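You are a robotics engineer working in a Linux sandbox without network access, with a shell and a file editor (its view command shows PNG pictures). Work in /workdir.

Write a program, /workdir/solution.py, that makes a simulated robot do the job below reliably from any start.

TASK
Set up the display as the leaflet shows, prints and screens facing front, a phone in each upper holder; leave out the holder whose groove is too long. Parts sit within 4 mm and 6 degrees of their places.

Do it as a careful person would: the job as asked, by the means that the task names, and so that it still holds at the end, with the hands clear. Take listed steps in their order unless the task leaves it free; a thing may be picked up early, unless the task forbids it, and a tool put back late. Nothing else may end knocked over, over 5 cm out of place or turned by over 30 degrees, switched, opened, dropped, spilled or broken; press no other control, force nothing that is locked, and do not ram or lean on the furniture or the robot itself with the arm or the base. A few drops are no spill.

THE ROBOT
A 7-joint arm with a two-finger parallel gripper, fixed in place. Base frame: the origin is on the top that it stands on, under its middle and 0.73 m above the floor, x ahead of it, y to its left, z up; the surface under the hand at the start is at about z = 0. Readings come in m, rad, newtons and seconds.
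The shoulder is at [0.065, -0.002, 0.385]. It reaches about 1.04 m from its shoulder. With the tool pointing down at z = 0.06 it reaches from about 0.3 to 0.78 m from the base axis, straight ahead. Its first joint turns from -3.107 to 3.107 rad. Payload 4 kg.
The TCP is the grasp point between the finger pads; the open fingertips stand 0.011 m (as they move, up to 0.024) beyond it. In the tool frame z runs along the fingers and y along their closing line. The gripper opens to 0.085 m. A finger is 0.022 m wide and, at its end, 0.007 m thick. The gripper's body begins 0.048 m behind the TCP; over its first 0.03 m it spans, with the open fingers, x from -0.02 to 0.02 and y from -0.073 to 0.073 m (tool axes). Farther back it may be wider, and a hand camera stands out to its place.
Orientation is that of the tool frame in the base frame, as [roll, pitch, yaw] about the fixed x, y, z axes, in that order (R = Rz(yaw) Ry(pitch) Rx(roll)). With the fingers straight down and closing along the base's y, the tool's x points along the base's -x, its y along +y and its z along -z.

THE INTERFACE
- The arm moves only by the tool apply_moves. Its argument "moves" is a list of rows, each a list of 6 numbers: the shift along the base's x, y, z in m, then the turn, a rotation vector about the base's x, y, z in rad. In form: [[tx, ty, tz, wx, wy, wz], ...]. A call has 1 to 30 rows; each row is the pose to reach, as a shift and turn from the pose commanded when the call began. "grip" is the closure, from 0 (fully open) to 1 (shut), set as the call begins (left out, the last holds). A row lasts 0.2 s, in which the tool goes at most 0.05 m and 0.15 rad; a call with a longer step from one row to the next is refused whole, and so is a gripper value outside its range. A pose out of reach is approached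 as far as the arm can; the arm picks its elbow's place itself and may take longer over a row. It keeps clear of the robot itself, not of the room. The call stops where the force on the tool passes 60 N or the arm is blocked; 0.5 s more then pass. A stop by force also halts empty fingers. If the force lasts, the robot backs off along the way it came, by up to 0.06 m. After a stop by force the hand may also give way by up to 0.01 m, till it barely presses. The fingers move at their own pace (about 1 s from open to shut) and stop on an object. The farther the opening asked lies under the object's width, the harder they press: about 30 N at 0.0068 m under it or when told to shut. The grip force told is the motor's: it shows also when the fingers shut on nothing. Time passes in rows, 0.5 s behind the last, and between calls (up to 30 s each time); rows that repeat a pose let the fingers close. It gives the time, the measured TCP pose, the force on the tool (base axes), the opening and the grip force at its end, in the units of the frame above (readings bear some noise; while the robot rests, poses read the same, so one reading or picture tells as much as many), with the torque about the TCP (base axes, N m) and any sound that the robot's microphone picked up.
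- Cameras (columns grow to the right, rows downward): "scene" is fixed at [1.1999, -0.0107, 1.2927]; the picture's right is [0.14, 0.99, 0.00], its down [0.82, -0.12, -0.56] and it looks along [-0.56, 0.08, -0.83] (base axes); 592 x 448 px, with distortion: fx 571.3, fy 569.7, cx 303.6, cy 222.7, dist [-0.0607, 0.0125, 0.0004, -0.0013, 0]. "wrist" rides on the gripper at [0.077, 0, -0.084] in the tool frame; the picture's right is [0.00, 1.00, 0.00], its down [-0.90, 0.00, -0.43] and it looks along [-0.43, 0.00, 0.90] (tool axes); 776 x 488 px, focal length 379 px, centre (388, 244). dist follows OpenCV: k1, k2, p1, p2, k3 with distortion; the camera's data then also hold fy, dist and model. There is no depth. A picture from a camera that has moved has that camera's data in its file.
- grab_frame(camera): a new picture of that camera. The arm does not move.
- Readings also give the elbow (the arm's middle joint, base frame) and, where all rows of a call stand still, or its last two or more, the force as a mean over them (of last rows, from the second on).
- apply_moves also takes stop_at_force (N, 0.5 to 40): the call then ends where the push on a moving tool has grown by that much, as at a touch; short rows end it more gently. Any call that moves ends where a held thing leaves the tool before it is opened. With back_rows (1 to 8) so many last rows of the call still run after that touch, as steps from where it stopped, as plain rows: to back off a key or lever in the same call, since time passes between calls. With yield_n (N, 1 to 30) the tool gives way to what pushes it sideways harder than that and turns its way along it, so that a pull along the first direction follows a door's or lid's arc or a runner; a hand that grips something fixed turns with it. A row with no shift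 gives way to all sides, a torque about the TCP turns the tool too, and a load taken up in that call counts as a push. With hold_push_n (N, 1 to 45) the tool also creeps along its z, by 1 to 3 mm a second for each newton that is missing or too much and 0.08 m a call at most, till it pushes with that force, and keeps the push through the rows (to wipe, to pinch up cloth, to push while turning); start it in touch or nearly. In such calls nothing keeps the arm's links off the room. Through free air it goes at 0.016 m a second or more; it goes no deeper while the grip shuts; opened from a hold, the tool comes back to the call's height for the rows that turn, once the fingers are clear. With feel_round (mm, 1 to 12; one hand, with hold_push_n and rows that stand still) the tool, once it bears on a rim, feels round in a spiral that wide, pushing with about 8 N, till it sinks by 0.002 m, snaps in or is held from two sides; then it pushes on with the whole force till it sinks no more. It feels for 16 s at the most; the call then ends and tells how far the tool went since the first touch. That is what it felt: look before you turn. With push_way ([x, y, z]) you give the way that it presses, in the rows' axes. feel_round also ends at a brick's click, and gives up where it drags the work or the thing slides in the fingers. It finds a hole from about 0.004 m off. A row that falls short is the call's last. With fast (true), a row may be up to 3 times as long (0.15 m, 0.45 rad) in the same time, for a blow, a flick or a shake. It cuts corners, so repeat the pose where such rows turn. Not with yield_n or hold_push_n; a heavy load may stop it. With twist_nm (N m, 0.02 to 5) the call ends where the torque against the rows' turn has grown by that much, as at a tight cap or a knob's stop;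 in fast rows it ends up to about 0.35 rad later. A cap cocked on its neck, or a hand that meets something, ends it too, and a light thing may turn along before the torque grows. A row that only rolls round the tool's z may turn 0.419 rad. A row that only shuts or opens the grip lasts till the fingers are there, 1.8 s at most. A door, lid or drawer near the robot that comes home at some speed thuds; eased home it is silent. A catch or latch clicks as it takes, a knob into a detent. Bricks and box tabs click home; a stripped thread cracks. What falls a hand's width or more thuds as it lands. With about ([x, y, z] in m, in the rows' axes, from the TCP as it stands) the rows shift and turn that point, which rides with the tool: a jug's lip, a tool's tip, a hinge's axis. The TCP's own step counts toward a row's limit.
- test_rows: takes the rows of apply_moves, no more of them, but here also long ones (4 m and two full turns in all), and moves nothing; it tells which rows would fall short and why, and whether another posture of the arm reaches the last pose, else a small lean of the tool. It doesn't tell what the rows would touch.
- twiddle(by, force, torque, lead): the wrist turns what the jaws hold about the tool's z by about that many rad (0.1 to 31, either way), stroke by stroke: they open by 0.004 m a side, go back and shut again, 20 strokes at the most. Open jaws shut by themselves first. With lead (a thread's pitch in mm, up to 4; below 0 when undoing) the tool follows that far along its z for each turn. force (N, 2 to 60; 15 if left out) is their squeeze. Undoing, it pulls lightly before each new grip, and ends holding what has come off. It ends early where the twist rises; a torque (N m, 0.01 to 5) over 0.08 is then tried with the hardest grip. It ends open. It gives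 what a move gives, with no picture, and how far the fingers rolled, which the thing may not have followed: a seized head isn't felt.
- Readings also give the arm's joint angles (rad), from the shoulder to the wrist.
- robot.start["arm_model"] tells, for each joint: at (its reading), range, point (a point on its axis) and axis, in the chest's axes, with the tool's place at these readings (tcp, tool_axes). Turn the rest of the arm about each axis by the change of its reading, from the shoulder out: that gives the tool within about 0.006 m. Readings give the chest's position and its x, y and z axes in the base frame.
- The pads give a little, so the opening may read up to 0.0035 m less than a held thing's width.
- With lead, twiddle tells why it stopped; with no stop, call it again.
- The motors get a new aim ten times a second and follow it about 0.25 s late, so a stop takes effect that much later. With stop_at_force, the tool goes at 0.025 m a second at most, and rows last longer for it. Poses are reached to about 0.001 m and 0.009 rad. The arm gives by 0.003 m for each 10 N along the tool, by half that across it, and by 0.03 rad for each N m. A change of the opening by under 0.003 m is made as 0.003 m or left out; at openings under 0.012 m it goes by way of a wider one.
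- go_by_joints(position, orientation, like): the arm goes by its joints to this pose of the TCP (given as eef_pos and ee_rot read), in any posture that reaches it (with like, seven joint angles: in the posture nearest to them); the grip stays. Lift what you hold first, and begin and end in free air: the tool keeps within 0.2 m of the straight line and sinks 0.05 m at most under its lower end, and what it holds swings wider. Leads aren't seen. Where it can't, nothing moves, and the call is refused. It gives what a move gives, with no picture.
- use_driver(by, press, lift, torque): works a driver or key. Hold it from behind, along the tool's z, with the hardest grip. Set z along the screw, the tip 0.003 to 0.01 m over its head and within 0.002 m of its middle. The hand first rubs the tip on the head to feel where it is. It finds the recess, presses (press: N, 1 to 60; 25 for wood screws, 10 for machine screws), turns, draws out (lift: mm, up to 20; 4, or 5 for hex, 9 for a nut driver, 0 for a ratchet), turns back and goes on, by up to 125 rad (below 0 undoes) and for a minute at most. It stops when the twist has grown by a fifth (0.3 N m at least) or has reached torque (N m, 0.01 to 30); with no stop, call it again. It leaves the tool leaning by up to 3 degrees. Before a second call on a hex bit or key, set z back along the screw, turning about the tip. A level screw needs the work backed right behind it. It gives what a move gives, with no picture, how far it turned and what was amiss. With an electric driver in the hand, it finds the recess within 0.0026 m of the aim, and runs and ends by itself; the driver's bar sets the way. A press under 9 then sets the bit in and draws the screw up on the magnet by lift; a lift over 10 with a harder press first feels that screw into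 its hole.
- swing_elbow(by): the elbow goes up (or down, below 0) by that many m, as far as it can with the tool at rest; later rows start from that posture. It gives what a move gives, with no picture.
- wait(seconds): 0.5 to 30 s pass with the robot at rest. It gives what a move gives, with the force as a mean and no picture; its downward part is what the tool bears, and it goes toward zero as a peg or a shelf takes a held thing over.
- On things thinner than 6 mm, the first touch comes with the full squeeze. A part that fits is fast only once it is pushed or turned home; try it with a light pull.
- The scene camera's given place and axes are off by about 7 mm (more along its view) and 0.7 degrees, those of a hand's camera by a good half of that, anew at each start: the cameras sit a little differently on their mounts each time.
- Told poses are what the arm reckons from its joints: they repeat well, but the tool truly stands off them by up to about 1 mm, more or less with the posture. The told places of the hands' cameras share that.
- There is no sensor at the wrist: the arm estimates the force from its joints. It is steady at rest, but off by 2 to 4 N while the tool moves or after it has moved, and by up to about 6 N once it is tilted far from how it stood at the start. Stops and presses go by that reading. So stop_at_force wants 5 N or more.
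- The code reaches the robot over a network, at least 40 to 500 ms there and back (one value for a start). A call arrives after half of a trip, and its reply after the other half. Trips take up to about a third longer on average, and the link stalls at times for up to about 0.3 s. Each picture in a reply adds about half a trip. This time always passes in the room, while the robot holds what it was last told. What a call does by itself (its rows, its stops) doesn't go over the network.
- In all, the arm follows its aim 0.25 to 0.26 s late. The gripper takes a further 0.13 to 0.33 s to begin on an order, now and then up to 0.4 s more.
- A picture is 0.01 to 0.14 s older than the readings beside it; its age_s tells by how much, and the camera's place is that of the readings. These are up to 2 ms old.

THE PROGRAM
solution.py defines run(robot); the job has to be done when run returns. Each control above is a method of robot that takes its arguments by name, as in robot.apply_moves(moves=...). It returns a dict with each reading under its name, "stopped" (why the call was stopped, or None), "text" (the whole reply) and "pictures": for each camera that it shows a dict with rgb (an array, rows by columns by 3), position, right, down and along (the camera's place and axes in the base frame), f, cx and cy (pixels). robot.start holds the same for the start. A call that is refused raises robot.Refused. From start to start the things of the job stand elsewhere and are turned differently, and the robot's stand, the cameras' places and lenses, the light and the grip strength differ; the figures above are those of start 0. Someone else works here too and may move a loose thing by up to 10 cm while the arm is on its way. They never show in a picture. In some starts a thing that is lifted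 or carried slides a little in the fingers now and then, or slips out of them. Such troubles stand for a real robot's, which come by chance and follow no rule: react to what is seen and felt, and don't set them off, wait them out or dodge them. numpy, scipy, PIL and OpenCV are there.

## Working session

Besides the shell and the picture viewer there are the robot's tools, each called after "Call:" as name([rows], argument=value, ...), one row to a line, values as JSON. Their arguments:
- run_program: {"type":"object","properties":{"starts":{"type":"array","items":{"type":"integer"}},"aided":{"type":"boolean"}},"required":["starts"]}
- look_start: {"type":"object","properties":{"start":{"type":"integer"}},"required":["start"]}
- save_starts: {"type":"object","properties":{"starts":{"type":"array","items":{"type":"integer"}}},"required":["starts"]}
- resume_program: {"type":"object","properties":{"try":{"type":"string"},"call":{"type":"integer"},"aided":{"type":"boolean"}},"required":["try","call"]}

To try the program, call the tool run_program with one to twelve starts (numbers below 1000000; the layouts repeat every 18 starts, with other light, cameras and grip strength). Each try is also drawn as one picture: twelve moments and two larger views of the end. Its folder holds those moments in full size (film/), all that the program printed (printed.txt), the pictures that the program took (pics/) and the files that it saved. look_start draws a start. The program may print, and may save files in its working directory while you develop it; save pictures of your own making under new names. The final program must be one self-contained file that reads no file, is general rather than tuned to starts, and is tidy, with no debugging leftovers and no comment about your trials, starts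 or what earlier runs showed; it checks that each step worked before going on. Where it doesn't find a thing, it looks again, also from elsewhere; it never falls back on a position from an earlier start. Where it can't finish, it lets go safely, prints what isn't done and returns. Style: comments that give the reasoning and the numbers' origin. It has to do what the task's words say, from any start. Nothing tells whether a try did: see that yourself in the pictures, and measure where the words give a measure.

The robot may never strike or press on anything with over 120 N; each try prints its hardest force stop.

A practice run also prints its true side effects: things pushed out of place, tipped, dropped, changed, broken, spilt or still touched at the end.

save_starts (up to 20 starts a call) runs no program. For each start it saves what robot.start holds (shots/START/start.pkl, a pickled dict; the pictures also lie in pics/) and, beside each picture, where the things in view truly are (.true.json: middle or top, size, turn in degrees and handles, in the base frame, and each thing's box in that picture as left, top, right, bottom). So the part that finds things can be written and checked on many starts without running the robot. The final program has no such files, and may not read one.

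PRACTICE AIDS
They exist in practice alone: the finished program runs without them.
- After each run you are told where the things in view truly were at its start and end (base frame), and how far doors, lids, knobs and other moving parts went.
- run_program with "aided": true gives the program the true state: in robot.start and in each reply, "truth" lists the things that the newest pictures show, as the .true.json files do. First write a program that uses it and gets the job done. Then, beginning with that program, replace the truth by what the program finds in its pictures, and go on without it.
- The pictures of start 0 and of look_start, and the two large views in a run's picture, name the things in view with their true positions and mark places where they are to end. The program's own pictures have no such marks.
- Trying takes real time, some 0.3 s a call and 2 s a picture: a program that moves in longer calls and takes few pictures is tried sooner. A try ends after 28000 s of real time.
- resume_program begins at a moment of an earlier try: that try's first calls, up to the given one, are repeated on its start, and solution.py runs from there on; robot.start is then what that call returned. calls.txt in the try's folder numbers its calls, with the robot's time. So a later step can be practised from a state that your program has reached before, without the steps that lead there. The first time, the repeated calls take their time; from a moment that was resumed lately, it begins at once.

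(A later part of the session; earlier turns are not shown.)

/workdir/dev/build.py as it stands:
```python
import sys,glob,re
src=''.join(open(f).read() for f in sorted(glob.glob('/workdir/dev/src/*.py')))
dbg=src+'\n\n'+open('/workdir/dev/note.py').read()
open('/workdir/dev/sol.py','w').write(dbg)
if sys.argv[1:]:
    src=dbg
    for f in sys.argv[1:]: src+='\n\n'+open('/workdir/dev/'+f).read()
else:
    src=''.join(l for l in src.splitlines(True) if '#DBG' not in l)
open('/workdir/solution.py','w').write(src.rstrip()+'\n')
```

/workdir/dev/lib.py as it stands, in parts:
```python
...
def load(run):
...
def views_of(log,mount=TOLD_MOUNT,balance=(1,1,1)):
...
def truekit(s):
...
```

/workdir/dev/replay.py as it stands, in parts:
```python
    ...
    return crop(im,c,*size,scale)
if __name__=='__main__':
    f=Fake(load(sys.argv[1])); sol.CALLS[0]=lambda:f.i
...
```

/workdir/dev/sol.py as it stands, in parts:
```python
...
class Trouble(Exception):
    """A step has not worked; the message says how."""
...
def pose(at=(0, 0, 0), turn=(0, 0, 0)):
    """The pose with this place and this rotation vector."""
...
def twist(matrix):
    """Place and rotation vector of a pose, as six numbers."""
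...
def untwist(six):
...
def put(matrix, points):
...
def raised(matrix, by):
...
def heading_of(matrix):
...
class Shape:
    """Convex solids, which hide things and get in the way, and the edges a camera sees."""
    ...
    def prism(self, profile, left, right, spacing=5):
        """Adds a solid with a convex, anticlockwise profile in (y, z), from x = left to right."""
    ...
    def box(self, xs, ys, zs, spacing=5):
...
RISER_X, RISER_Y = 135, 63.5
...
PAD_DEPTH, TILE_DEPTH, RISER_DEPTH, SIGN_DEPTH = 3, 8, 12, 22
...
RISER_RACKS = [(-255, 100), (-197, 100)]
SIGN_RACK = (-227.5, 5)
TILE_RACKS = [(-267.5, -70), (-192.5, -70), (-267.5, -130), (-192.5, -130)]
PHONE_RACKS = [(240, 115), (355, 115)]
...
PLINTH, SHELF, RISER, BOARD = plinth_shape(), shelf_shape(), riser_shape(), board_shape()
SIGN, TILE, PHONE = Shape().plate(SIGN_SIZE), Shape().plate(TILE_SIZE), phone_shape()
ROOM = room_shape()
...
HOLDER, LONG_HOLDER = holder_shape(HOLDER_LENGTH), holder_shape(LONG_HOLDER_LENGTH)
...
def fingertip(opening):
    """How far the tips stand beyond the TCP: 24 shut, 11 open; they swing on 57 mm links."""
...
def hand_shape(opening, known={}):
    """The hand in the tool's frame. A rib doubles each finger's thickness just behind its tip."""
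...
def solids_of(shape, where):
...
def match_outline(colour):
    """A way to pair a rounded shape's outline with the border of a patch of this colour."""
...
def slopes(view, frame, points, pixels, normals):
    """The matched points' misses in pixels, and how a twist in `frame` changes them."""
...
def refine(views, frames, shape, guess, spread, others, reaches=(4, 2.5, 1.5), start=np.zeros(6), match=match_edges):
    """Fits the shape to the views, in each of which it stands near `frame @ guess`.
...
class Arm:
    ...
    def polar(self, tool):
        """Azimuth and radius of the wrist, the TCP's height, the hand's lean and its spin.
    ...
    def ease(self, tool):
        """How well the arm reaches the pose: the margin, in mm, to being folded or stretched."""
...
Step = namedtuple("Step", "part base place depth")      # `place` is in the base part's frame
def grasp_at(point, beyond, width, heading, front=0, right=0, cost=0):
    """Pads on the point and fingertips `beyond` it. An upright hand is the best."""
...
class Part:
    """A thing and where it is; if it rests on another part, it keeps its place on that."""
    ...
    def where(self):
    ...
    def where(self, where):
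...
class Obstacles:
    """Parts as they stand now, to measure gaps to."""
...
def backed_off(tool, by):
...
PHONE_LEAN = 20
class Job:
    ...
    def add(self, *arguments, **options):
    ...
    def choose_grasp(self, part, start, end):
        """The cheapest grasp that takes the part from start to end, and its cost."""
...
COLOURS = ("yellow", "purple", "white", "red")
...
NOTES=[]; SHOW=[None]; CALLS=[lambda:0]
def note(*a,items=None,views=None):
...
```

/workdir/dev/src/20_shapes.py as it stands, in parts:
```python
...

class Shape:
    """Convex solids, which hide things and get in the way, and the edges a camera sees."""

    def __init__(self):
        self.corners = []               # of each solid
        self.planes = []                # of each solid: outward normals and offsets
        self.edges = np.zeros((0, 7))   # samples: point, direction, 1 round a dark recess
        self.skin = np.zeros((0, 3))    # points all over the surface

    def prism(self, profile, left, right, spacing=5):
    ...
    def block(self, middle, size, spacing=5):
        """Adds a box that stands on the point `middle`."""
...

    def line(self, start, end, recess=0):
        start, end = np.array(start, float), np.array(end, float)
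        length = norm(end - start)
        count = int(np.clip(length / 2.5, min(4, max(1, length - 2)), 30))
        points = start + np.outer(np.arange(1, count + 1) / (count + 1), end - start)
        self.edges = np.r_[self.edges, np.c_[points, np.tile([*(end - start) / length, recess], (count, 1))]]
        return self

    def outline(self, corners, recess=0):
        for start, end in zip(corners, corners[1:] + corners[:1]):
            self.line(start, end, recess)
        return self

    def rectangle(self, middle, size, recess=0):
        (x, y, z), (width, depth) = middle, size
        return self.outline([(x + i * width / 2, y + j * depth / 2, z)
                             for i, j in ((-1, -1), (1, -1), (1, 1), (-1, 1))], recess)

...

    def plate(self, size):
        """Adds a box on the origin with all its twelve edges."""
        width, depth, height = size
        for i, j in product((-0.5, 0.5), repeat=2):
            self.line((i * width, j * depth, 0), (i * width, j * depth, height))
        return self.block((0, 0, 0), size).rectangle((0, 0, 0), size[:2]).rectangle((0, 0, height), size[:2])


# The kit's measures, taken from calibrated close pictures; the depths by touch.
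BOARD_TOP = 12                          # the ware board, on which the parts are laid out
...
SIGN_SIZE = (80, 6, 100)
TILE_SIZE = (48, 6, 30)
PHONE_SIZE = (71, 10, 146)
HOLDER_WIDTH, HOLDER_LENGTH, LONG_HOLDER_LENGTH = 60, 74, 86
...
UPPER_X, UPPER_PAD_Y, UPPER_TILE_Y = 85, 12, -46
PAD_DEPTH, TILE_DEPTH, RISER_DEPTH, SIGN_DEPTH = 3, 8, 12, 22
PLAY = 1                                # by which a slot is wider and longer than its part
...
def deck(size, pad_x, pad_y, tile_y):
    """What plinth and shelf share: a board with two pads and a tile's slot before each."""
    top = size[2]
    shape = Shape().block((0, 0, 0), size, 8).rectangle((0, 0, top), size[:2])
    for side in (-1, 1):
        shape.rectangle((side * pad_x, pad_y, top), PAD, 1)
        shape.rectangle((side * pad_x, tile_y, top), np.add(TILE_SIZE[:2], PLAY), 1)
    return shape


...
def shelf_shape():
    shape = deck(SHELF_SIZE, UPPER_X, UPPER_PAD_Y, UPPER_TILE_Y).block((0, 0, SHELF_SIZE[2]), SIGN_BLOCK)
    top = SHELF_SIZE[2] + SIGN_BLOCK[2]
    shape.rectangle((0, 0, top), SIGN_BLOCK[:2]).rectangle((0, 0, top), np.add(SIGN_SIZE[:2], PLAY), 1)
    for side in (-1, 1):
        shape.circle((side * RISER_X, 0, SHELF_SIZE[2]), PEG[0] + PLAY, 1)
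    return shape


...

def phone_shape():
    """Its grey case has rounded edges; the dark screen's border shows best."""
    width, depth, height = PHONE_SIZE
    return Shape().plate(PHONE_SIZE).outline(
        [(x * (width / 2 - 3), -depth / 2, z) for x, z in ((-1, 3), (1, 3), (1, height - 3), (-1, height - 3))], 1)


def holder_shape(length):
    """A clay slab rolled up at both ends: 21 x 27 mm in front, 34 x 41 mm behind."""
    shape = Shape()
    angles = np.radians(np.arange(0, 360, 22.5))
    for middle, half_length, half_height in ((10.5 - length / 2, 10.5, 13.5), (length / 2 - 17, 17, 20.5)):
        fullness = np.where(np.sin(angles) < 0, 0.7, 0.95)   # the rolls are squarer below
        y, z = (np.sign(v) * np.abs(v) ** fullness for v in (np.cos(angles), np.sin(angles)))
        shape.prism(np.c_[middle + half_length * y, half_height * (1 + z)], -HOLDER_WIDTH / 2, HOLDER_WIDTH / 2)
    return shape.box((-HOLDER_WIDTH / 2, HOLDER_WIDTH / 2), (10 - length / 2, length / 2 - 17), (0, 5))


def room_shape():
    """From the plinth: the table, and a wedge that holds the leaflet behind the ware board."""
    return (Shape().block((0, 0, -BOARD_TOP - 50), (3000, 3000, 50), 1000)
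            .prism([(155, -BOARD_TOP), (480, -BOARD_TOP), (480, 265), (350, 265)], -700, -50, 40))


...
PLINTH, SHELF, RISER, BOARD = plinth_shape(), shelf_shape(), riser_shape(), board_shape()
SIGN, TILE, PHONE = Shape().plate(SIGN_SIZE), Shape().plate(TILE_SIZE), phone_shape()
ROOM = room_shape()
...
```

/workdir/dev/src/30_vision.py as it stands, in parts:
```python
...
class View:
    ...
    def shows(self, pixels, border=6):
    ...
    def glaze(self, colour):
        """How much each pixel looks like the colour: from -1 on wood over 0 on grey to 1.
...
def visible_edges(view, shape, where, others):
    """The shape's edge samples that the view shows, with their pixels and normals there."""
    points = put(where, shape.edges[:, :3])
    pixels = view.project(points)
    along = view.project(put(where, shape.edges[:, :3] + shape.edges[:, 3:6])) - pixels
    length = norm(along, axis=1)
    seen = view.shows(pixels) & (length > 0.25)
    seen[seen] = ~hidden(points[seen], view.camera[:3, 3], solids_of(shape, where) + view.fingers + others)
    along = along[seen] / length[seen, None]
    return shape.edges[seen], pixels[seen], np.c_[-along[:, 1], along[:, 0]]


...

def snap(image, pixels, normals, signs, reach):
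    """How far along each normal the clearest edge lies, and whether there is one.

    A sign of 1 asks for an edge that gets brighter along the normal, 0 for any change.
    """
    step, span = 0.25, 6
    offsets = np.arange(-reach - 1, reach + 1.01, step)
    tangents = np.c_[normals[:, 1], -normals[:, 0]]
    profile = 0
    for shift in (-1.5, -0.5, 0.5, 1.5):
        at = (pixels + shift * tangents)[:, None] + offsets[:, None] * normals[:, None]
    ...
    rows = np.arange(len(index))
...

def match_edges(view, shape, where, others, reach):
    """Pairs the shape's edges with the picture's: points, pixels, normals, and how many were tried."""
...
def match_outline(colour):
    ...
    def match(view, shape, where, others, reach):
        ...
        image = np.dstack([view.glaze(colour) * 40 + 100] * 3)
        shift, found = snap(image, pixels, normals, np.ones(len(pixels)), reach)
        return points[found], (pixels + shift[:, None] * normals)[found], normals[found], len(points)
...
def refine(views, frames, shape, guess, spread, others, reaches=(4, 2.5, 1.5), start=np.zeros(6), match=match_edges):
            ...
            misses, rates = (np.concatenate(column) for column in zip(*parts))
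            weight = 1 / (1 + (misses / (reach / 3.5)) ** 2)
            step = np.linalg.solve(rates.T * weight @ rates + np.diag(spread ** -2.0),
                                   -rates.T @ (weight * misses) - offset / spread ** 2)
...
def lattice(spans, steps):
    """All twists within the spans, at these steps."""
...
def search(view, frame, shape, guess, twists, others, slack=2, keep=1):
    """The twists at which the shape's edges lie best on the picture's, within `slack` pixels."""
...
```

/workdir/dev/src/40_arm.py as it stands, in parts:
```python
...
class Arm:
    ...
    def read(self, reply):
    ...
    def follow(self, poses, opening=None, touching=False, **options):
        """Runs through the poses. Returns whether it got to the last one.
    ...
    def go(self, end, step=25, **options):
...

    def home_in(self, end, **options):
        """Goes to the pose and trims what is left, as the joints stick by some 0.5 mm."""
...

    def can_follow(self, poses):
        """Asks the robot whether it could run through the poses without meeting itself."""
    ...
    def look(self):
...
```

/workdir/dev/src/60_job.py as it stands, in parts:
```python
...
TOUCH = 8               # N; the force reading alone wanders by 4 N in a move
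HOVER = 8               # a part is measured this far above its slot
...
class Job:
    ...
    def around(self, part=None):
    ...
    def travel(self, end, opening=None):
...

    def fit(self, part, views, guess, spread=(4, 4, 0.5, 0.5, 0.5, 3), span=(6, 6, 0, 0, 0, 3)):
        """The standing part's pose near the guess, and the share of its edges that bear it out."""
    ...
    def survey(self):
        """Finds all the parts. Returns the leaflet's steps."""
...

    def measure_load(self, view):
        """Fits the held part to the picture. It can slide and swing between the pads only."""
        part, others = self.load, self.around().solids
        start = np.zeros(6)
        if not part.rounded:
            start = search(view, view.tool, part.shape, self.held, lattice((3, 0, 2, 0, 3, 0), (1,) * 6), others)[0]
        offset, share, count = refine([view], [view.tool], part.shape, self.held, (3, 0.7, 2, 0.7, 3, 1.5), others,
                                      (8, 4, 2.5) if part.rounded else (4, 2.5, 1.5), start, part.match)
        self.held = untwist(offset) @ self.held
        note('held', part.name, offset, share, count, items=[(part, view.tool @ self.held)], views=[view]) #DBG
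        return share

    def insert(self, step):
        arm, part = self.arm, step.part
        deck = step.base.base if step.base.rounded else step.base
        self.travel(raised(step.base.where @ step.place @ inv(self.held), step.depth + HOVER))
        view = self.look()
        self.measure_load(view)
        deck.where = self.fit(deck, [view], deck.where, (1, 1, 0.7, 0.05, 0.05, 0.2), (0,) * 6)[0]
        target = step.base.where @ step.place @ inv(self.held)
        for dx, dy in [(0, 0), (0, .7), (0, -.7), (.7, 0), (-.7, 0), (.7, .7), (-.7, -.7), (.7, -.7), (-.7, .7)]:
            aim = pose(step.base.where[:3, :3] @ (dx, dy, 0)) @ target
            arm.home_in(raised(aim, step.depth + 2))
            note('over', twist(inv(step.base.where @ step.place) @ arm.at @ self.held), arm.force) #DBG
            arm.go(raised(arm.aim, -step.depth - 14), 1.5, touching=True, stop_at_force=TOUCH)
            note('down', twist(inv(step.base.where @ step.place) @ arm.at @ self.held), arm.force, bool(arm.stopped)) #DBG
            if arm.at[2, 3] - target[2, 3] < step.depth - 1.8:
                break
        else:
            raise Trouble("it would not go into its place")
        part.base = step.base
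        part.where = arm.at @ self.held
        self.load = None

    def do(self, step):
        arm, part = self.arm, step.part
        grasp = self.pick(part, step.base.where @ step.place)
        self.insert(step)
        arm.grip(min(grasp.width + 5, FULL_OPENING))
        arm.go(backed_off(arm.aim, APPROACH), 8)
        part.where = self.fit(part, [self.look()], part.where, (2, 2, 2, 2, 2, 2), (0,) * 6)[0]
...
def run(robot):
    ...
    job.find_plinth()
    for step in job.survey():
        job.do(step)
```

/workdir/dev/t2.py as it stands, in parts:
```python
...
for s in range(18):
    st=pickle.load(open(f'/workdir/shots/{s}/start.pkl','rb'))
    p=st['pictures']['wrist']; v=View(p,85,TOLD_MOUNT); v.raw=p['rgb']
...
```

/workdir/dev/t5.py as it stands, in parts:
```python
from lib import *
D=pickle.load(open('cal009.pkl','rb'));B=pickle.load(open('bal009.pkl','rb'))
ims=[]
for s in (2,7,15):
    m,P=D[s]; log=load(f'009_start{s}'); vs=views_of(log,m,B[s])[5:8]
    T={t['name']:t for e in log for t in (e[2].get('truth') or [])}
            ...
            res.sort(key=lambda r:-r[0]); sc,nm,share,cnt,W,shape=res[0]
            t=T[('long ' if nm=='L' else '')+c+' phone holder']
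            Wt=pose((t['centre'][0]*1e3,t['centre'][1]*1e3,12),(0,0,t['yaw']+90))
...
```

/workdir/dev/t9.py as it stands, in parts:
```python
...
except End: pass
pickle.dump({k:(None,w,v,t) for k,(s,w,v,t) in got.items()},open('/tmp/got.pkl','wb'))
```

View /tmp/a.png

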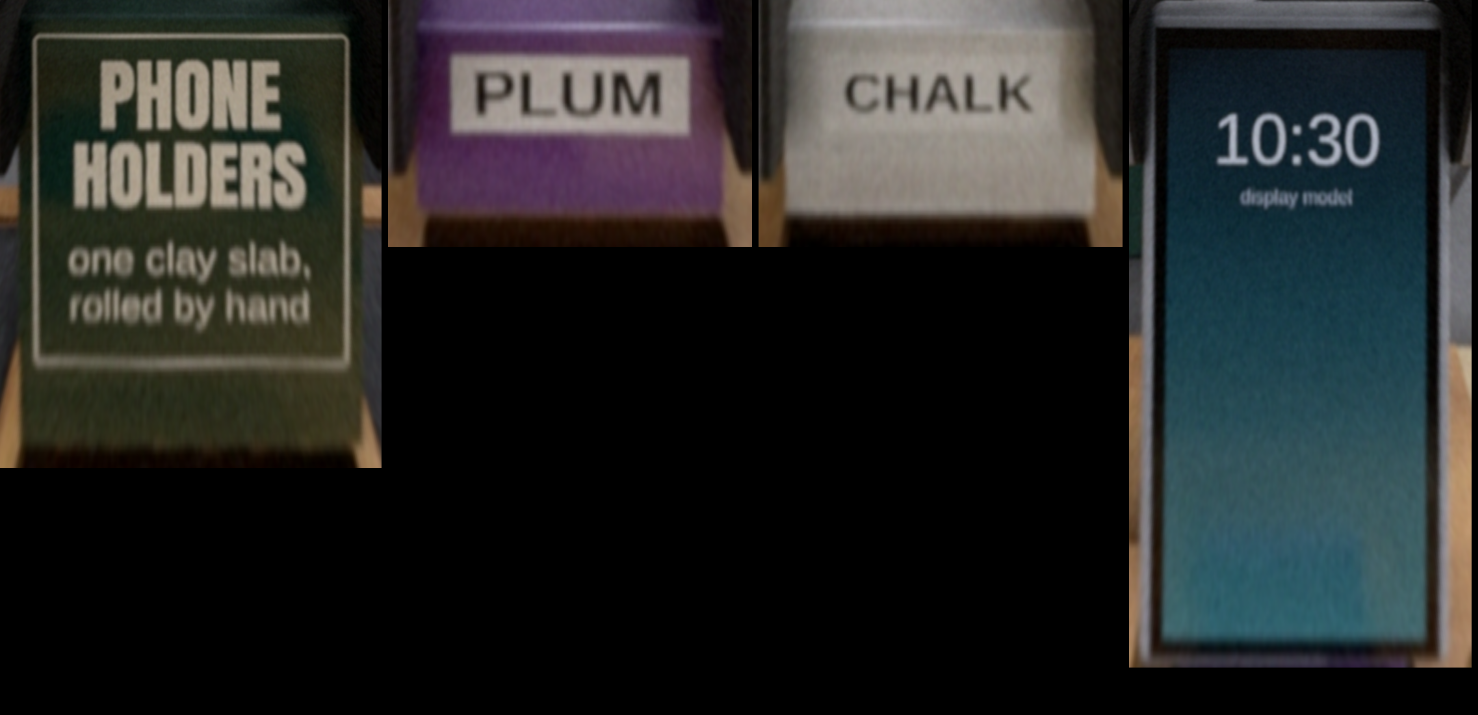

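```bash
cd /workdir/dev; cat > t11.py <<'EOF'
from lib import *
from scipy.optimize import least_squares
got=pickle.load(open('/tmp/got.pkl','rb'))
def shape(p):
    w,L,a1,h1,a2,h2,fl,fu,slab=p; s=Shape(); angles=np.radians(np.arange(0,360,22.5))
    for middle,a,h in ((a1-L/2,a1,h1),(L/2-a2,a2,h2)):
        fullness=np.where(np.sin(angles)<0,fl,fu)
        y,z=(np.sign(v)*np.abs(v)**fullness for v in (np.cos(angles),np.sin(angles)))
        s.prism(np.c_[middle+a*y,h*(1+z)],-w/2,w/2,50)
    return s.box((-w/2,w/2),(10-L/2,L/2-17),(0,slab),50)
data=[]
for k,(_,W,v,t) in got.items():
    if 'fit' in k and 'holder' in t:
        c=k.split()[2]; i=int(k.split()[0])
        z=12 if i in (100,121,142,162) else 27 if c in('white','red') else 104
        if z==104: continue
        data.append((c,[v],pose((*W[:2,3],z),(0,0,heading_of(W))),False))
for i,c in ((108,'yellow'),(129,'purple'),(149,'white'),(169,'red')):
    _,W,v,h=got[f'{i} nominal']; data.append((c,[v],W,True))
D=pickle.load(open('cal009.pkl','rb'));B=pickle.load(open('bal009.pkl','rb'))
for s in (2,7):
    m,P=D[s]; log=load(f'009_start{s}'); vs=views_of(log,m,B[s])[5:8]
    T={t['name']:t for e in log for t in (e[2].get('truth') or [])}
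    for v in vs: v.wood=solids_of(BOARD,P@pose((0,-20,0)))[:1]
    for c in COLOURS:
        t=T[c+' phone holder']; data.append((c,vs,pose((t['centre'][0]*1e3,t['centre'][1]*1e3,12),(0,0,t['yaw']+90)),False))
def cost(p,show=False):
    s=shape(p); tot=[]
    for c,vs,W,held in data:
        o,sh,n=refine(vs,[W]*len(vs),s,np.eye(4),(3,3,.03,.03,.03,3),[],(6,4),match=match_outline(c)); w=W@untwist(o); e=[]
        for v in vs:
            pts,px,nr,n=match_outline(c)(v,s,w,[],5); mis,_=slopes(v,w,pts,px,nr); e.append(mis*put(inv(v.camera)@w,pts)[:,2]/v.focal)
        e=np.concatenate(e); tot.append(np.minimum(np.abs(e),1.2).mean())
        if show:
            o2=refine(vs,[W]*len(vs),s,np.eye(4),(3,3,3,3,3,3),[],(6,4,2.5),match=match_outline(c))
            print(c,len(vs),held,round(tot[-1],2),round(np.median(e),2),o2[0],round(o2[1],2))
    return np.mean(tot)
p=np.array([60,74,10.5,13.5,17,20.5,.7,.95,5.]); st=np.array([.4,.4,.4,.3,.4,.3,.08,.06,.8]); best=cost(p,True)
for it in range(5):
    for i in range(len(p)):
        for sg in (1,-1):
            q=p.copy(); q[i]+=sg*st[i]; c=cost(q)
            if c<best: best,p=c,q; break
    print(best,p)
cost(p,True)
EOF
python3 t11.py
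```

```text
yellow 1 False 0.57 -0.45 [ 0.32 -0.06 -2.19  0.45  2.62  0.42] 0.87
purple 1 False 0.5 -0.39 [ 0.02  0.09 -2.23 -0.09  0.28  0.06] 0.93
white 1 False 0.41 -0.33 [-0.   -0.05 -1.59 -0.98  0.24  0.04] 0.95
white 1 False 0.51 -0.34 [-0.2  -0.08 -2.57 -0.65  0.32  0.11] 0.89
red 1 False 0.65 -0.7 [-0.06  0.38 -3.21  0.64  0.48  0.12] 0.93
red 1 False 0.51 -0.22 [ 0.1  -0.04 -1.42 -0.77 -1.59 -0.09] 0.71
yellow 1 True 0.61 0.34 [ 0.28 -0.33  1.19  0.56 -0.64  1.09] 0.55
purple 1 True 0.56 0.37 [ 0.16 -0.28  2.21  1.2  -0.89 -0.25] 0.64
white 1 True 0.38 -0.0 [0.2  0.72 0.46 0.87 0.27 0.19] 0.64
red 1 True 0.38 0.23 [-0.57  0.1   1.97  2.91  0.07  0.32] 0.58
yellow 3 False 0.74 -0.68 [ 1.91 -1.42 -1.55  3.58 -2.35  0.13] 0.87
purple 3 False 0.46 -0.34 [-0.87  1.42 -2.04  0.01  0.84 -0.15] 0.97
white 3 False 0.48 -0.25 [-0.89  1.37 -0.65 -0.99  1.26 -0.3 ] 0.96
red 3 False 0.73 -0.73 [-1.08  1.37 -3.27 -1.91  0.33  0.75] 0.86
yellow 3 False 0.7 -0.54 [-0.64  0.82 -0.97  0.96  2.69  0.42] 0.87
purple 3 False 0.45 -0.32 [ 0.47  0.46 -0.58  1.44 -1.25 -0.71] 0.93
white 3 False 0.5 -0.17 [-0.01  0.24  0.2   0.02  2.05 -0.55] 0.92
red 3 False 0.68 -0.63 [ 1.18  0.08 -2.07 -3.   -1.2  -1.16] 0.86
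0.4527011950873007 [59.6  73.6  10.5  13.5  16.6  20.2   0.78  1.01  4.2 ]
0.4241400586564026 [59.2  73.2  10.5  13.8  17.   20.2   0.7   0.95  4.2 ]
0.4222607551883558 [59.2  73.2  10.5  13.8  17.   20.2   0.78  0.95  4.2 ]
0.4222607551883558 [59.2  73.2  10.5  13.8  17.   20.2   0.78  0.95  4.2 ]
0.4222607551883558 [59.2  73.2  10.5  13.8  17.   20.2   0.78  0.95  4.2 ]
yellow 1 False 0.42 -0.21 [-0.28  0.02 -0.56  0.63  1.24  0.34] 0.84
purple 1 False 0.23 -0.03 [-0.03 -0.56 -0.15  0.62  0.18 -0.  ] 0.98
white 1 False 0.21 0.03 [-0.05 -0.7   0.4   0.29  0.19  0.05] 0.97
white 1 False 0.32 -0.14 [-0.15 -0.55 -0.65  0.73  0.09  0.04] 0.92
red 1 False 0.34 -0.24 [-0.12 -0.35 -1.25  1.39  0.46  0.16] 0.96
red 1 False 0.53 0.13 [ 0.27 -0.43  0.35 -0.09 -2.07 -0.2 ] 0.68
yellow 1 True 0.57 0.24 [-0.9  -0.41  1.58 -0.32  1.1   0.88] 0.47
purple 1 True 0.47 0.22 [-0.2  -0.74  3.09  1.94 -0.24  0.04] 0.73
white 1 True 0.46 0.14 [-0.01  0.14  1.49  1.93  0.51  0.31] 0.64
red 1 True 0.45 0.3 [-0.4  -0.62  3.04  3.86 -0.36  0.08] 0.53
yellow 3 False 0.58 -0.33 [ 1.24 -1.17 -0.47  2.31 -0.96 -0.37] 0.89
purple 3 False 0.34 0.05 [-0.82  1.43 -0.62 -0.41  0.97 -0.16] 0.99
white 3 False 0.43 0.16 [-0.2   1.15  0.65 -2.27 -0.28 -0.03] 0.93
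red 3 False 0.45 -0.25 [-0.78  1.19 -0.81  0.41  0.3   0.44] 0.95
yellow 3 False 0.57 -0.13 [ 0.18  0.14  0.75 -0.65  1.09  0.5 ] 0.9
purple 3 False 0.33 0.08 [-0.11  0.12  0.76  0.25  0.15 -0.67] 0.97
white 3 False 0.47 0.21 [ 0.66 -0.13  1.42 -1.87  0.24 -0.21] 0.95
red 3 False 0.45 -0.21 [ 0.73  0.06  0.18 -0.64 -0.74 -0.83] 0.92
```

```bash
cd /workdir/dev; python3 - <<'EOF'
import re
s=open('src/20_shapes.py').read()
s=s.replace('''class Shape:
''','''ANY, STEP, LINE = range(3)              # kinds of edge: any change, dark to bright, a bright line


class Shape:
''')
s=s.replace("# samples: point, direction, 1 round a dark recess","# samples: point, direction, kind")
s=s.replace("recess=0","kind=ANY").replace(", recess]",", kind]").replace("end, recess)","end, kind)").replace("], recess)","], kind)")
s=s.replace("PAD, 1)","PAD, STEP)").replace("PLAY), 1)","PLAY), STEP)").replace("PLAY, 1)","PLAY, STEP)")
old=s[s.index("    def plate(self, size):"):s.index("# The kit's measures")]
new='''    def plate(self, size, inset=0):
        """Adds a box on the origin with its twelve edges, which show `inset` if they are rounded."""
        width, depth, height = np.subtract(size, 2 * inset)
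        for i, j in product((-0.5, 0.5), repeat=2):
            self.line((i * width, j * depth, inset), (i * width, j * depth, inset + height))
        self.rectangle((0, 0, inset), (width, depth)).rectangle((0, 0, inset + height), (width, depth))
        return self.block((0, 0, inset), (width, depth, height))

    def printed(self, size, half_width, start, end, kind):
        """Adds a rectangle on a plate's front. For a STEP, start is below if it is dark inside."""
        return self.outline([(i * half_width, -size[1] / 2, z)
                             for i, z in ((-1, start), (1, start), (1, end), (-1, end))], kind)


'''
s=s.replace(old,new)
old=s[s.index("def phone_shape"):s.index("def holder_shape")]
s=s.replace(old,'')
s=s.replace("SIGN, TILE, PHONE = Shape().plate(SIGN_SIZE), Shape().plate(TILE_SIZE), phone_shape()",
'''SIGN = Shape().plate(SIGN_SIZE, 0.2).printed(SIGN_SIZE, 35.9, 20.3, 95.7, LINE)       # its white border
TILE = Shape().plate(TILE_SIZE, 0.2).printed(TILE_SIZE, 18.35, 25.4, 13.6, STEP)      # its white label
PHONE = Shape().plate(PHONE_SIZE, 0.6).printed(PHONE_SIZE, 33, 2.7, 143.3, STEP)      # its dark glass''')
old=s[s.index("def holder_shape"):s.index("def room_shape")]
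new='''def holder_shape(length):
    """A clay slab rolled up at both ends: 21 x 28 mm in front, 34 x 41 mm behind. Its outline
    lies 0.4 mm inside the bumps of its glaze."""
    shape, side, end = Shape(), HOLDER_WIDTH / 2 - 0.4, length / 2 - 0.4
    angles = np.radians(np.arange(0, 360, 22.5))
    for middle, half_length, half_height in ((10.5 - end, 10.5, 13.8), (end - 17, 17, 20.2)):
        fullness = np.where(np.sin(angles) < 0, 0.78, 0.95)   # the rolls are squarer below
        y, z = (np.sign(v) * np.abs(v) ** fullness for v in (np.cos(angles), np.sin(angles)))
        shape.prism(np.c_[middle + half_length * y, half_height * (1 + z)], -side, side)
    return shape.box((-side, side), (10.5 - end, end - 17), (0, 4.5))


'''
s=s.replace(old,new)
s=s.replace("= 3, 8, 12, 22","= 3, 8, 13, 18")
open('src/20_shapes.py','w').write(s)

s=open('src/30_vision.py').read()
old=s[s.index("def snap("):s.index("def match_edges")]
new='''def snap(image, pixels, normals, kinds, reach):
    """How far along each normal the clearest edge of its kind lies, and whether there is one."""
    step, span = 0.25, 3
    offsets = np.arange(-reach - 3, reach + 3.01, step)
    tangents = np.c_[normals[:, 1], -normals[:, 0]]
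    profile = 0
    for shift in (-1.5, -0.5, 0.5, 1.5):
        at = (pixels + shift * tangents)[:, None] + offsets[:, None] * normals[:, None]
        profile = profile + cv2.remap(image, at.astype(np.float32), None, cv2.INTER_CUBIC,
                                      borderMode=cv2.BORDER_REPLICATE) / 4
    # Wood is bright in red and green; felt and shade are not, even where they glare.
    bright = profile[..., :2].sum(2) * 0.8

    def at(values, shift):
        return values[:, 11 + shift:len(offsets) - 11 + shift]

    strength = np.choose(kinds.astype(int)[:, None], [
        norm(at(profile, span) - at(profile, -span), axis=2),
        at(bright, span) - at(bright, -span),
        at(bright, 0) - (at(bright, 10) + at(bright, -10)) / 2])
    offsets = offsets[11:-11]
    peak = (strength[:, 1:-1] >= strength[:, :-2]) & (strength[:, 1:-1] >= strength[:, 2:])
    nearness = 1 - 0.5 * (offsets[1:-1] / reach) ** 2
    index = (strength[:, 1:-1] * peak * nearness).argmax(1) + 1
    rows = np.arange(len(index))
    before, top, after = (strength[rows, index + k] for k in (-1, 0, 1))
    between = np.clip((before - after) / np.minimum(2 * (before - 2 * top + after), -1e-6), -1, 1)
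    return offsets[index] + step * between, peak[rows, index - 1] & (top > 1.5 + 0.04 * profile.mean((1, 2)))


'''
s=s.replace(old,new)
s=s.replace("np.ones(len(pixels)), reach)","np.full(len(pixels), STEP), reach)")
s=s.replace('''            weight = 1 / (1 + (misses / (reach / 3.5)) ** 2)
''','''            # Seen from near, the drawing's own error of 0.15 mm outweighs the picture's.
            weight = 1 / (1 + (misses / (reach / 3.5)) ** 2) / (0.5 + 0.25 * (rates[:, :3] ** 2).sum(1))
''')
s=s.replace('''    seen = view.shows(pixels) & (length > 0.25)
''','''    seen = view.shows(pixels) & (length > 0.25)
''')
open('src/30_vision.py','w').write(s)

s=open('src/40_arm.py').read()
old=s[s.index("    def home_in("):s.index("    def can_follow")]
s=s.replace(old,'')
open('src/40_arm.py','w').write(s)

s=open('src/60_job.py').read()
old=s[s.index("    def measure_load"):s.index("    def do(")]
new='''    def measure_load(self, view):
        """Fits the held part to the picture. It can slide and swing between the pads only."""
        part, others = self.load, self.around().solids
        start = np.zeros(6)
        if not part.rounded:
            start = search(view, view.tool, part.shape, self.held, lattice((3, 0, 2, 0, 3, 0), (1,) * 6), others)[0]
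        offset, share, count = refine([view], [view.tool], part.shape, self.held, (2, 0.7, 0.7, 0.5, 1.5, 1), others,
                                      (8, 4, 2.5) if part.rounded else (4, 2.5, 1.5), start, part.match)
        self.held = untwist(offset) @ self.held
        note('held', part.name, offset, share, count, items=[(part, view.tool @ self.held)], views=[view]) #DBG
        return share

    def insert(self, step):
        """Lowers the part onto its slot again and again, each time where it is likeliest to go in."""
        arm, part = self.arm, step.part
        deck = step.base.base if step.base.rounded else step.base
        self.travel(raised(step.base.where @ step.place @ inv(self.held), step.depth + HOVER))
        view = self.look()
        self.measure_load(view)
        deck.where = self.fit(deck, [view], deck.where, (1, 1, 0.5, 0.05, 0.05, 0.2), (0,) * 6)[0]
        goal = step.base.where @ step.place
        axes = step.base.where[:3, :3]
        shifts = lattice((3, 3, 0), (0.2, 0.2, 1))
        chance = np.exp(-norm(shifts, axis=1) ** 2 / 0.6) + 0.03 * np.exp(-norm(shifts, axis=1) ** 2 / 3)
        for _ in range(10):
            side = int(np.sqrt(len(shifts)))
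            shift = shifts[cv2.GaussianBlur(chance.reshape(side, side), (0, 0), 2.2).argmax()]
            aim = pose(axes @ shift) @ goal @ inv(self.held)
            arm.follow([raised(aim, step.depth + 3)] * 2, touching=True)
            arm.go(raised(aim, -5), 1.5, touching=True, stop_at_force=TOUCH)
            miss = axes.T @ ((arm.at @ self.held)[:3, 3] - goal[:3, 3])
            note('down', shift, miss, twist(inv(goal) @ arm.at @ self.held)[3:], arm.force, bool(arm.stopped)) #DBG
            if miss[2] < max(step.depth / 4, 1.5):
                break
            chance *= 1 - 0.95 * np.exp(-(((shifts - miss)[:, :2] / 0.55) ** 4).sum(1))
        else:
            raise Trouble("it would not go into its place")
        part.base = step.base
        part.where = arm.at @ self.held
        self.load = None

'''
s=s.replace(old,new)
s=s.replace("spread=(4, 4, 0.5, 0.5, 0.5, 3)","spread=(4, 4, 0.2, 0.3, 0.3, 3)")
s=s.replace('''    for step in job.survey():
        job.do(step)
''','''    for step in job.survey():
        try:
            job.do(step)
        except Trouble as trouble:
            print(step.part.name, trouble)
            job.look()
            job.arm.go(raised(job.arm.aim, 60))
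            job.look()
            return
''')
open('src/60_job.py','w').write(s)
EOF
cat > hook.py <<'EOF'
import pickle as _pickle, time as _time, traceback as _tb
class _Recorder:
    def __init__(s, robot):
        s._r=robot; s.start=robot.start; s.Refused=robot.Refused; s.log=[('start',{},s._slim(robot.start))]; s.truth={}
    def _slim(s,r):
        r=dict(r)
        if r.get('pictures'):
            r['pictures']={c:dict(p,rgb=cv2.imencode('.png',p['rgb'])[1]) for c,p in r['pictures'].items()}
        return r
    def __getattr__(s,name):
        def call(**kw):
            try: r=getattr(s._r,name)(**kw)
            except s.Refused as e:
                s.log.append((name,kw,{'refused':str(e)})); note('REFUSED',str(e)[:200]); raise
            s.log.append((name,kw,s._slim(r)))
            if r.get('stopped') and 'as much as was asked' not in r['stopped']: note('STOP',r['stopped'][:200])
            for l in r.get('text','').split('\n'):
                if 'sound' in l or 'hear' in l: note('SOUND',l[:150])
            if 'elbow' in r and r['elbow'][2]<.5: note('LOW ELBOW',np.degrees(r['joint angles']))
            for t in r.get('truth') or []:
                if t['name'] in ('display riser','dummy phone'): continue
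                v=np.r_[np.array(t['centre'])*1e3,t['yaw'],t['tilt']]; o=s.truth.get(t['name'])
                if o is not None and np.abs(v-o).max()>2.5: note('TRUTH',t['name'],o,'->',v)
                s.truth[t['name']]=v
            return r
        return call
_run=run
def run(robot):
    global RECORDER
    rec=RECORDER=_Recorder(robot); NOTES.clear(); CALLS[0]=lambda:len(rec.log)-1
    np.set_printoptions(suppress=True,precision=2,linewidth=200)
    try: _run(rec)
    except Exception: print(_tb.format_exc()[-500:])
    finally:
        _pickle.dump(rec.log,open('rec.pkl','wb')); open('notes.txt','w').write('\n'.join(NOTES)+'\n')
EOF
python3 build.py hook.py; python3 replay.py 010_start0 'held|fit (riser|sign|phone|.*tile|.*holder)' 6 0.6 | head -60
```

```text
22 fit riser [0.57 1.49 -0.02 0.03 -0.05 0.02] 0.85 115
29 held riser [0.08 0.12 0.10 0.20 0.26 -0.04] 0.85 114
39 fit riser [-0.17 1.22 0.13 0.82 -0.22 0.25] 0.97 113
42 fit riser [0.32 2.52 -0.01 0.03 -0.04 -0.12] 0.94 117
49 held riser [0.49 0.24 0.00 0.02 0.33 -0.16] 0.81 111
59 fit riser [0.83 0.29 0.38 0.35 -0.99 0.11] 0.94 116
69 held shelf [0.34 0.18 -0.14 0.04 -0.03 -0.14] 0.85 271
81 fit sign [-1.18 1.29 -0.06 0.12 -0.04 0.26] 0.97 190
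88 held sign [0.24 0.09 -0.03 0.16 0.39 0.48] 0.96 272
sign it would not go into its place
cpu 8
```

```bash
cd /workdir/dev; cat > offplan.py <<'EOF'
from lib import *
class R:
    def __init__(s,st): s.start=st
def make(s):
    st=pickle.load(open(f'/workdir/shots/{s}/start.pkl','rb')); job=Job(R(st)); K=truekit(s)@pose((0,0,12))
    T={t['name']:t for f in ('scene','wrist') for t in json.load(open(f'/workdir/shots/{s}/pics/000_{f}.true.json'))['things']}
    pl=job.plinth=job.add('plinth',PLINTH,K); b=job.board=job.add('board',BOARD,pose((0,-20,0)),pl); job.add('room',ROOM,np.eye(4),pl)
    risers=[job.add('riser',RISER,pose((x,y,0)),b) for x,y in RISER_RACKS]; sign=job.add('sign',SIGN,pose((*SIGN_RACK,0)),b)
    tiles={c:job.add(c+' tile',TILE,pose((x,y,0)),b) for c,(x,y) in zip(('white','red','yellow','purple'),TILE_RACKS)}
    phones=[job.add('phone',PHONE,pose((x,y,0)),b) for x,y in PHONE_RACKS]
    nom={'yellow':(210,-18),'red':(390,-18),'white':(210,-128),'purple':(300,-128),'long yellow':(390,-124)}
    def W(n,dy,d):
        if n not in T: return K@d
        t=T[n]; return pose((t['centre'][0]*1e3,t['centre'][1]*1e3,12),(0,0,t['yaw']+dy))
    H={c:job.add(c+' holder',LONG_HOLDER if 'long' in c else HOLDER,W(c+' phone holder',90,pose((*nom[c],0))),colour=c.split()[-1]) for c in nom}
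    shelf=job.add('shelf',SHELF,W('display shelf',0,pose((-368,-20,0),(0,0,90))))
    low,high=18,12; foot=low-RISER_DEPTH
    steps=[Step(r,pl,pose((sd*RISER_X,RISER_Y,foot)),RISER_DEPTH) for r,sd in zip(risers[::-1],(1,-1))]
    steps+=[Step(shelf,pl,pose((0,RISER_Y,foot+78)),11),Step(sign,shelf,pose((0,0,34-SIGN_DEPTH)),SIGN_DEPTH)]
    places=[("yellow",shelf,-85,12,-46,high),("purple",shelf,85,12,-46,high),("white",pl,-60,-50,-108,low),("red",pl,60,-50,-108,low)]
    steps+=[Step(H[c],b_,pose((x,y,t-3)),3) for c,b_,x,y,_,t in places]+[Step(tiles[c],b_,pose((x,y,t-8)),8) for c,b_,x,_,y,t in places]
    steps+=[Step(p,H[c],pose((0,-10,6.5),(-PHONE_LEAN,0,0)),22) for p,c in zip(phones,('yellow','purple'))]
    return job,steps
def desc(g):
    z=g.tool[:3,2]; c=put(g.tool,(0,0,fingertip(g.width)))
    return f'w{g.width} y{c[1]:.0f} h{heading_of(g.tool):.0f} f{np.degrees(np.arcsin(z[1])):.0f} r{-np.degrees(np.arcsin(z[0])):.0f}'
if __name__=='__main__':
  for s in map(int,sys.argv[1:]):
    job,steps=make(s); t0=time.time(); out=[]
    for st in steps:
        goal=st.base.where@st.place; g,c=job.choose_grasp(st.part,st.part.where,goal)
        if c>3:
            g2,c2=job.choose_grasp(st.part,goal,goal)
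            out.append(f'{st.part.name}: {c:.1f} {desc(g) if g else None} (goal only {c2/2:.1f} {desc(g2) if g2 else None})')
        st.part.base=st.base; st.part.place=st.place
    print(s,round(time.time()-t0),'\n    '.join(out),flush=True)
EOF
(python3 offplan.py 0 1 2 3 4 5 6 7 8 > /tmp/o1 & python3 offplan.py 9 10 11 12 13 14 15 16 17 > /tmp/o2; wait; cat /tmp/o1 /tmp/o2)
```

```text
0 1 yellow holder: 4.9 w74 y0 h180 f4 r-0 (goal only 0.8 w60 y20 h-90 f-0 r0)
1 1 yellow holder: 5.9 w74 y0 h179 f4 r-10 (goal only 1.9 w74 y0 h179 f4 r-10)
2 1 
3 1 yellow holder: 5.9 w74 y0 h179 f4 r-10 (goal only 1.9 w74 y0 h179 f4 r-10)
4 1 yellow holder: 5.4 w74 y0 h179 f4 r-10 (goal only 1.9 w74 y0 h179 f4 r-10)
    purple holder: 11.9 w74 y0 h-178 f3 r30 (goal only 6.8 w74 y0 h-177 f3 r40)
    phone: 5.9 w71 y11 h-90 f42 r0 (goal only 2.9 w71 y11 h-90 f42 r0)
5 1 shelf: 4.1 w28 y0 h180 f0 r-35 (goal only 2.0 w28 y0 h180 f0 r-35)
    yellow holder: 8.6 w74 y1 h178 f9 r-10 (goal only 2.7 w74 y0 h179 f4 r-20)
    purple holder: 6.7 w74 y0 h1 f4 r20 (goal only 4.7 w74 y0 h1 f4 r20)
    red holder: 3.4 w60 y10 h-90 f-0 r0 (goal only 1.1 w60 y20 h-90 f-0 r0)
    phone: 4.4 w71 y9 h-90 f36 r0 (goal only 2.2 w71 y9 h-90 f36 r0)
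    phone: 5.2 w71 y9 h-90 f36 r0 (goal only 2.9 w71 y11 h-90 f42 r0)
6 1 yellow holder: 4.9 w74 y0 h180 f4 r-0 (goal only 0.8 w60 y20 h-90 f-0 r0)
7 1 yellow holder: 4.9 w74 y0 h180 f4 r-0 (goal only 0.8 w60 y20 h-90 f-0 r0)
8 1 yellow holder: 4.9 w74 y0 h180 f4 r-0 (goal only 0.8 w60 y20 h-90 f-0 r0)
9 1 yellow holder: 4.4 w74 y0 h180 f4 r-0 (goal only 1.4 w74 y0 h180 f4 r-0)
    purple holder: inf None (goal only 9.0 w74 y0 h-177 f3 r40)
    phone: 5.6 w71 y9 h-90 f36 r0 (goal only 2.9 w71 y11 h-90 f42 r0)
10 1 yellow holder: 5.1 w74 y0 h180 f4 r-0 (goal only 1.2 w60 y20 h-90 f-0 r0)
11 1 
12 1 yellow holder: 4.8 w74 y0 h180 f4 r-0 (goal only 1.4 w74 y0 h180 f4 r-0)
    purple holder: 3.4 w74 y0 h1 f4 r10 (goal only 1.9 w74 y0 h1 f4 r10)
13 1 yellow holder: 4.9 w74 y0 h180 f4 r-0 (goal only 0.8 w60 y20 h-90 f-0 r0)
14 1 yellow holder: 3.4 w74 y0 h179 f4 r-10 (goal only 1.9 w74 y0 h179 f4 r-10)
15 1 shelf: 4.1 w28 y0 h180 f0 r-35 (goal only 2.0 w28 y0 h180 f0 r-35)
    yellow holder: inf None (goal only 2.7 w74 y0 h179 f4 r-20)
    purple holder: 6.6 w74 y0 h1 f4 r20 (goal only 4.6 w74 y0 h1 f4 r20)
    phone: 4.4 w71 y9 h-90 f36 r0 (goal only 2.2 w71 y9 h-90 f36 r0)
    phone: 5.0 w71 y9 h-90 f36 r0 (goal only 2.8 w71 y9 h-90 f36 r0)
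16 1 yellow holder: 3.4 w74 y0 h179 f4 r-10 (goal only 1.9 w74 y0 h179 f4 r-10)
17 1 yellow holder: 4.4 w74 y0 h180 f4 r-0 (goal only 1.4 w74 y0 h180 f4 r-0)
    purple holder: inf None (goal only inf None)
    phone: 5.9 w71 y11 h-90 f42 r0 (goal only 2.9 w71 y11 h-90 f42 r0)
```

```bash
cd /workdir/dev; cat > t12.py <<'EOF'
from offplan import *
C=[]
for front in range(18,73,6):
    for y in (-26,-28,-30,-32,-34):
        for z in (11,14,17): C.append(('end',grasp_at((0,y,z),0,60,-90,front)))
for front in (4,9,13):
    for right in range(20,61,5):
        for x in (0,12):
            for h in (0,180): C.append(('len',grasp_at((x,0,17),6-abs(right)/8,74,h,front,right)))
for front in (5,10,15,20):
    for right in range(0,41,10):
        for h in (0,180): C.append(('small',grasp_at((0,-26,13.8),4-abs(right)/10,21,h,front,right)))
for s in (17,4):
    job,steps=make(s)
    for st in steps[:5]: st.part.base=st.base; st.part.place=st.place
    st=steps[5]; goal=st.base.where@st.place; room=job.around(st.part); me=Obstacles([Part('',HOLDER,goal)]); R=[]
    for n,g in C:
        t=goal@g.tool; e=min(job.arm.ease(raised(t,b)) for b in (0,40,80))
        if e<3: continue
        gap=min(room.gap(hand_shape(g.width+5),x) for x in (t,backed_off(t,20),backed_off(t,50),raised(t,20)))
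        own=min(me.gap(hand_shape(g.width+6),x) for x in (t,backed_off(t,10)))
        if gap>1: R.append((n,desc(g),put(g.tool,(0,0,fingertip(g.width))).round(),round(e),round(gap,1),round(own,1),round(job.arm.polar(t)[5])))
    print(s)
    for r in R: 
        if r[0]!='end' or r[4]>2: print(*r)
EOF
python3 t12.py
```

```text
17
end w60 y-34 h-90 f54 r0 [  0. -34.  14.] 212 2.5 3.4 4
end w60 y-34 h-90 f54 r0 [  0. -34.  17.] 212 2.5 3.4 4
end w60 y-32 h-90 f60 r0 [  0. -32.  17.] 229 2.2 3.4 4
end w60 y-34 h-90 f60 r0 [  0. -34.  14.] 231 2.1 3.4 4
end w60 y-34 h-90 f60 r0 [  0. -34.  17.] 231 3.6 3.4 4
end w60 y-32 h-90 f66 r0 [  0. -32.  17.] 218 2.7 3.4 4
end w60 y-34 h-90 f66 r0 [  0. -34.  17.] 217 4.5 3.4 4
end w60 y-30 h-90 f72 r0 [  0. -30.  17.] 199 2.6 3.4 4
end w60 y-32 h-90 f72 r0 [  0. -32.  17.] 198 3.8 3.4 4
end w60 y-34 h-90 f72 r0 [  0. -34.  17.] 196 3.9 3.4 4
len w74 y0 h-177 f3 r40 [11.  0. 16.] 10 4.3 3.3 -136
len w74 y0 h-176 f3 r45 [-0.  0. 17.] 15 4.0 3.2 -137
len w74 y0 h-176 f3 r45 [12.  0. 17.] 24 4.0 3.2 -139
len w74 y-0 h-175 f3 r50 [ 0. -0. 17.] 30 3.6 3.3 -140
len w74 y-0 h-175 f3 r50 [12. -0. 17.] 39 3.6 3.3 -141
len w74 y-0 h-174 f2 r55 [ 1. -0. 18.] 43 3.3 3.3 -142
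small w21 y-26 h4 f4 r40 [  0. -26.  14.] 28 2.2 1.5 50
small w21 y-26 h-176 f4 r40 [  0. -26.  14.] 28 2.2 1.5 -130
small w21 y-25 h0 f10 r-0 [  0. -25.  10.] 4 3.7 1.7 98
small w21 y-25 h180 f10 r-0 [  0. -25.  10.] 4 3.7 1.7 -82
small w21 y-26 h4 f9 r20 [ -1. -26.  12.] 7 2.0 1.6 73
small w21 y-26 h-176 f9 r20 [ -1. -26.  12.] 7 2.0 1.6 -107
small w21 y-26 h6 f9 r30 [ -0. -26.  13.] 23 1.3 1.6 63
small w21 y-26 h-174 f9 r30 [ -0. -26.  13.] 23 1.3 1.6 -117
small w21 y-25 h0 f15 r-0 [  0. -25.  10.] 30 2.0 1.8 97
small w21 y-25 h180 f15 r-0 [  0. -25.  10.] 30 2.0 1.8 -83
small w21 y-25 h3 f15 r10 [ -1. -25.  11.] 27 1.2 1.8 86
small w21 y-25 h-177 f15 r10 [ -1. -25.  11.] 27 1.2 1.8 -94
4
end w60 y-34 h-90 f54 r0 [  0. -34.  14.] 213 2.5 3.4 -2
end w60 y-34 h-90 f54 r0 [  0. -34.  17.] 213 2.5 3.4 -2
end w60 y-32 h-90 f60 r0 [  0. -32.  17.] 230 2.2 3.4 -2
end w60 y-34 h-90 f60 r0 [  0. -34.  14.] 232 2.1 3.4 -2
end w60 y-34 h-90 f60 r0 [  0. -34.  17.] 232 3.6 3.4 -2
end w60 y-32 h-90 f66 r0 [  0. -32.  17.] 218 2.7 3.4 -2
end w60 y-34 h-90 f66 r0 [  0. -34.  17.] 216 4.5 3.4 -2
end w60 y-30 h-90 f72 r0 [  0. -30.  17.] 199 2.6 3.4 -2
end w60 y-32 h-90 f72 r0 [  0. -32.  17.] 197 3.8 3.4 -2
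end w60 y-34 h-90 f72 r0 [  0. -34.  17.] 195 3.9 3.4 -2
len w74 y0 h-178 f3 r30 [-1.  0. 15.] 6 4.8 3.3 -134
len w74 y0 h-178 f3 r30 [11.  0. 15.] 15 4.8 3.3 -136
len w74 y0 h-177 f3 r35 [-1.  0. 16.] 23 4.6 3.3 -138
len w74 y0 h-177 f3 r35 [11.  0. 16.] 32 4.6 3.3 -139
len w74 y0 h-177 f3 r40 [-1.  0. 16.] 40 4.3 3.3 -141
len w74 y0 h-177 f3 r40 [11.  0. 16.] 49 4.3 3.3 -142
len w74 y0 h-176 f3 r45 [-0.  0. 17.] 56 4.0 3.2 -143
len w74 y0 h-176 f3 r45 [12.  0. 17.] 66 4.0 3.2 -144
len w74 y-0 h-175 f3 r50 [ 0. -0. 17.] 72 3.6 3.3 -145
len w74 y-0 h-175 f3 r50 [12. -0. 17.] 82 3.6 3.3 -146
len w74 y-0 h-174 f2 r55 [ 1. -0. 18.] 85 3.3 3.3 -147
len w74 y1 h3 f8 r20 [11.  1. 14.] 4 1.4 3.0 58
len w74 y1 h-177 f8 r20 [11.  1. 14.] 4 1.4 3.0 -122
len w74 y0 h4 f8 r25 [-1.  0. 14.] 10 1.1 3.0 55
len w74 y0 h-176 f8 r25 [-1.  0. 14.] 10 1.1 3.0 -125
len w74 y0 h4 f8 r25 [11.  0. 14.] 17 1.1 3.0 53
len w74 y0 h-176 f8 r25 [11.  0. 14.] 17 1.1 3.0 -127
small w21 y-26 h2 f5 r20 [ -1. -26.  12.] 6 3.7 1.5 59
small w21 y-26 h-178 f5 r20 [ -1. -26.  12.] 6 3.7 1.5 -121
small w21 y-26 h3 f4 r30 [ -0. -26.  13.] 33 2.9 1.5 50
small w21 y-26 h-177 f4 r30 [ -0. -26.  13.] 33 2.9 1.5 -130
small w21 y-26 h4 f4 r40 [  0. -26.  14.] 65 2.2 1.5 43
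small w21 y-26 h-176 f4 r40 [  0. -26.  14.] 65 2.2 1.5 -137
small w21 y-25 h0 f10 r-0 [  0. -25.  10.] 3 3.7 1.7 86
small w21 y-25 h180 f10 r-0 [  0. -25.  10.] 3 3.7 1.7 -94
small w21 y-25 h2 f10 r10 [ -1. -25.  11.] 12 2.8 1.7 74
small w21 y-25 h-178 f10 r10 [ -1. -25.  11.] 12 2.8 1.7 -106
small w21 y-26 h4 f9 r20 [ -1. -26.  12.] 29 2.0 1.6 63
small w21 y-26 h-176 f9 r20 [ -1. -26.  12.] 29 2.0 1.6 -117
small w21 y-26 h6 f9 r30 [ -0. -26.  13.] 52 1.3 1.6 55
small w21 y-26 h-174 f9 r30 [ -0. -26.  13.] 52 1.3 1.6 -125
small w21 y-25 h0 f15 r-0 [  0. -25.  10.] 29 2.0 1.8 87
small w21 y-25 h180 f15 r-0 [  0. -25.  10.] 29 2.0 1.8 -93
small w21 y-25 h3 f15 r10 [ -1. -25.  11.] 37 1.2 1.8 76
small w21 y-25 h-177 f15 r10 [ -1. -25.  11.] 37 1.2 1.8 -104
```

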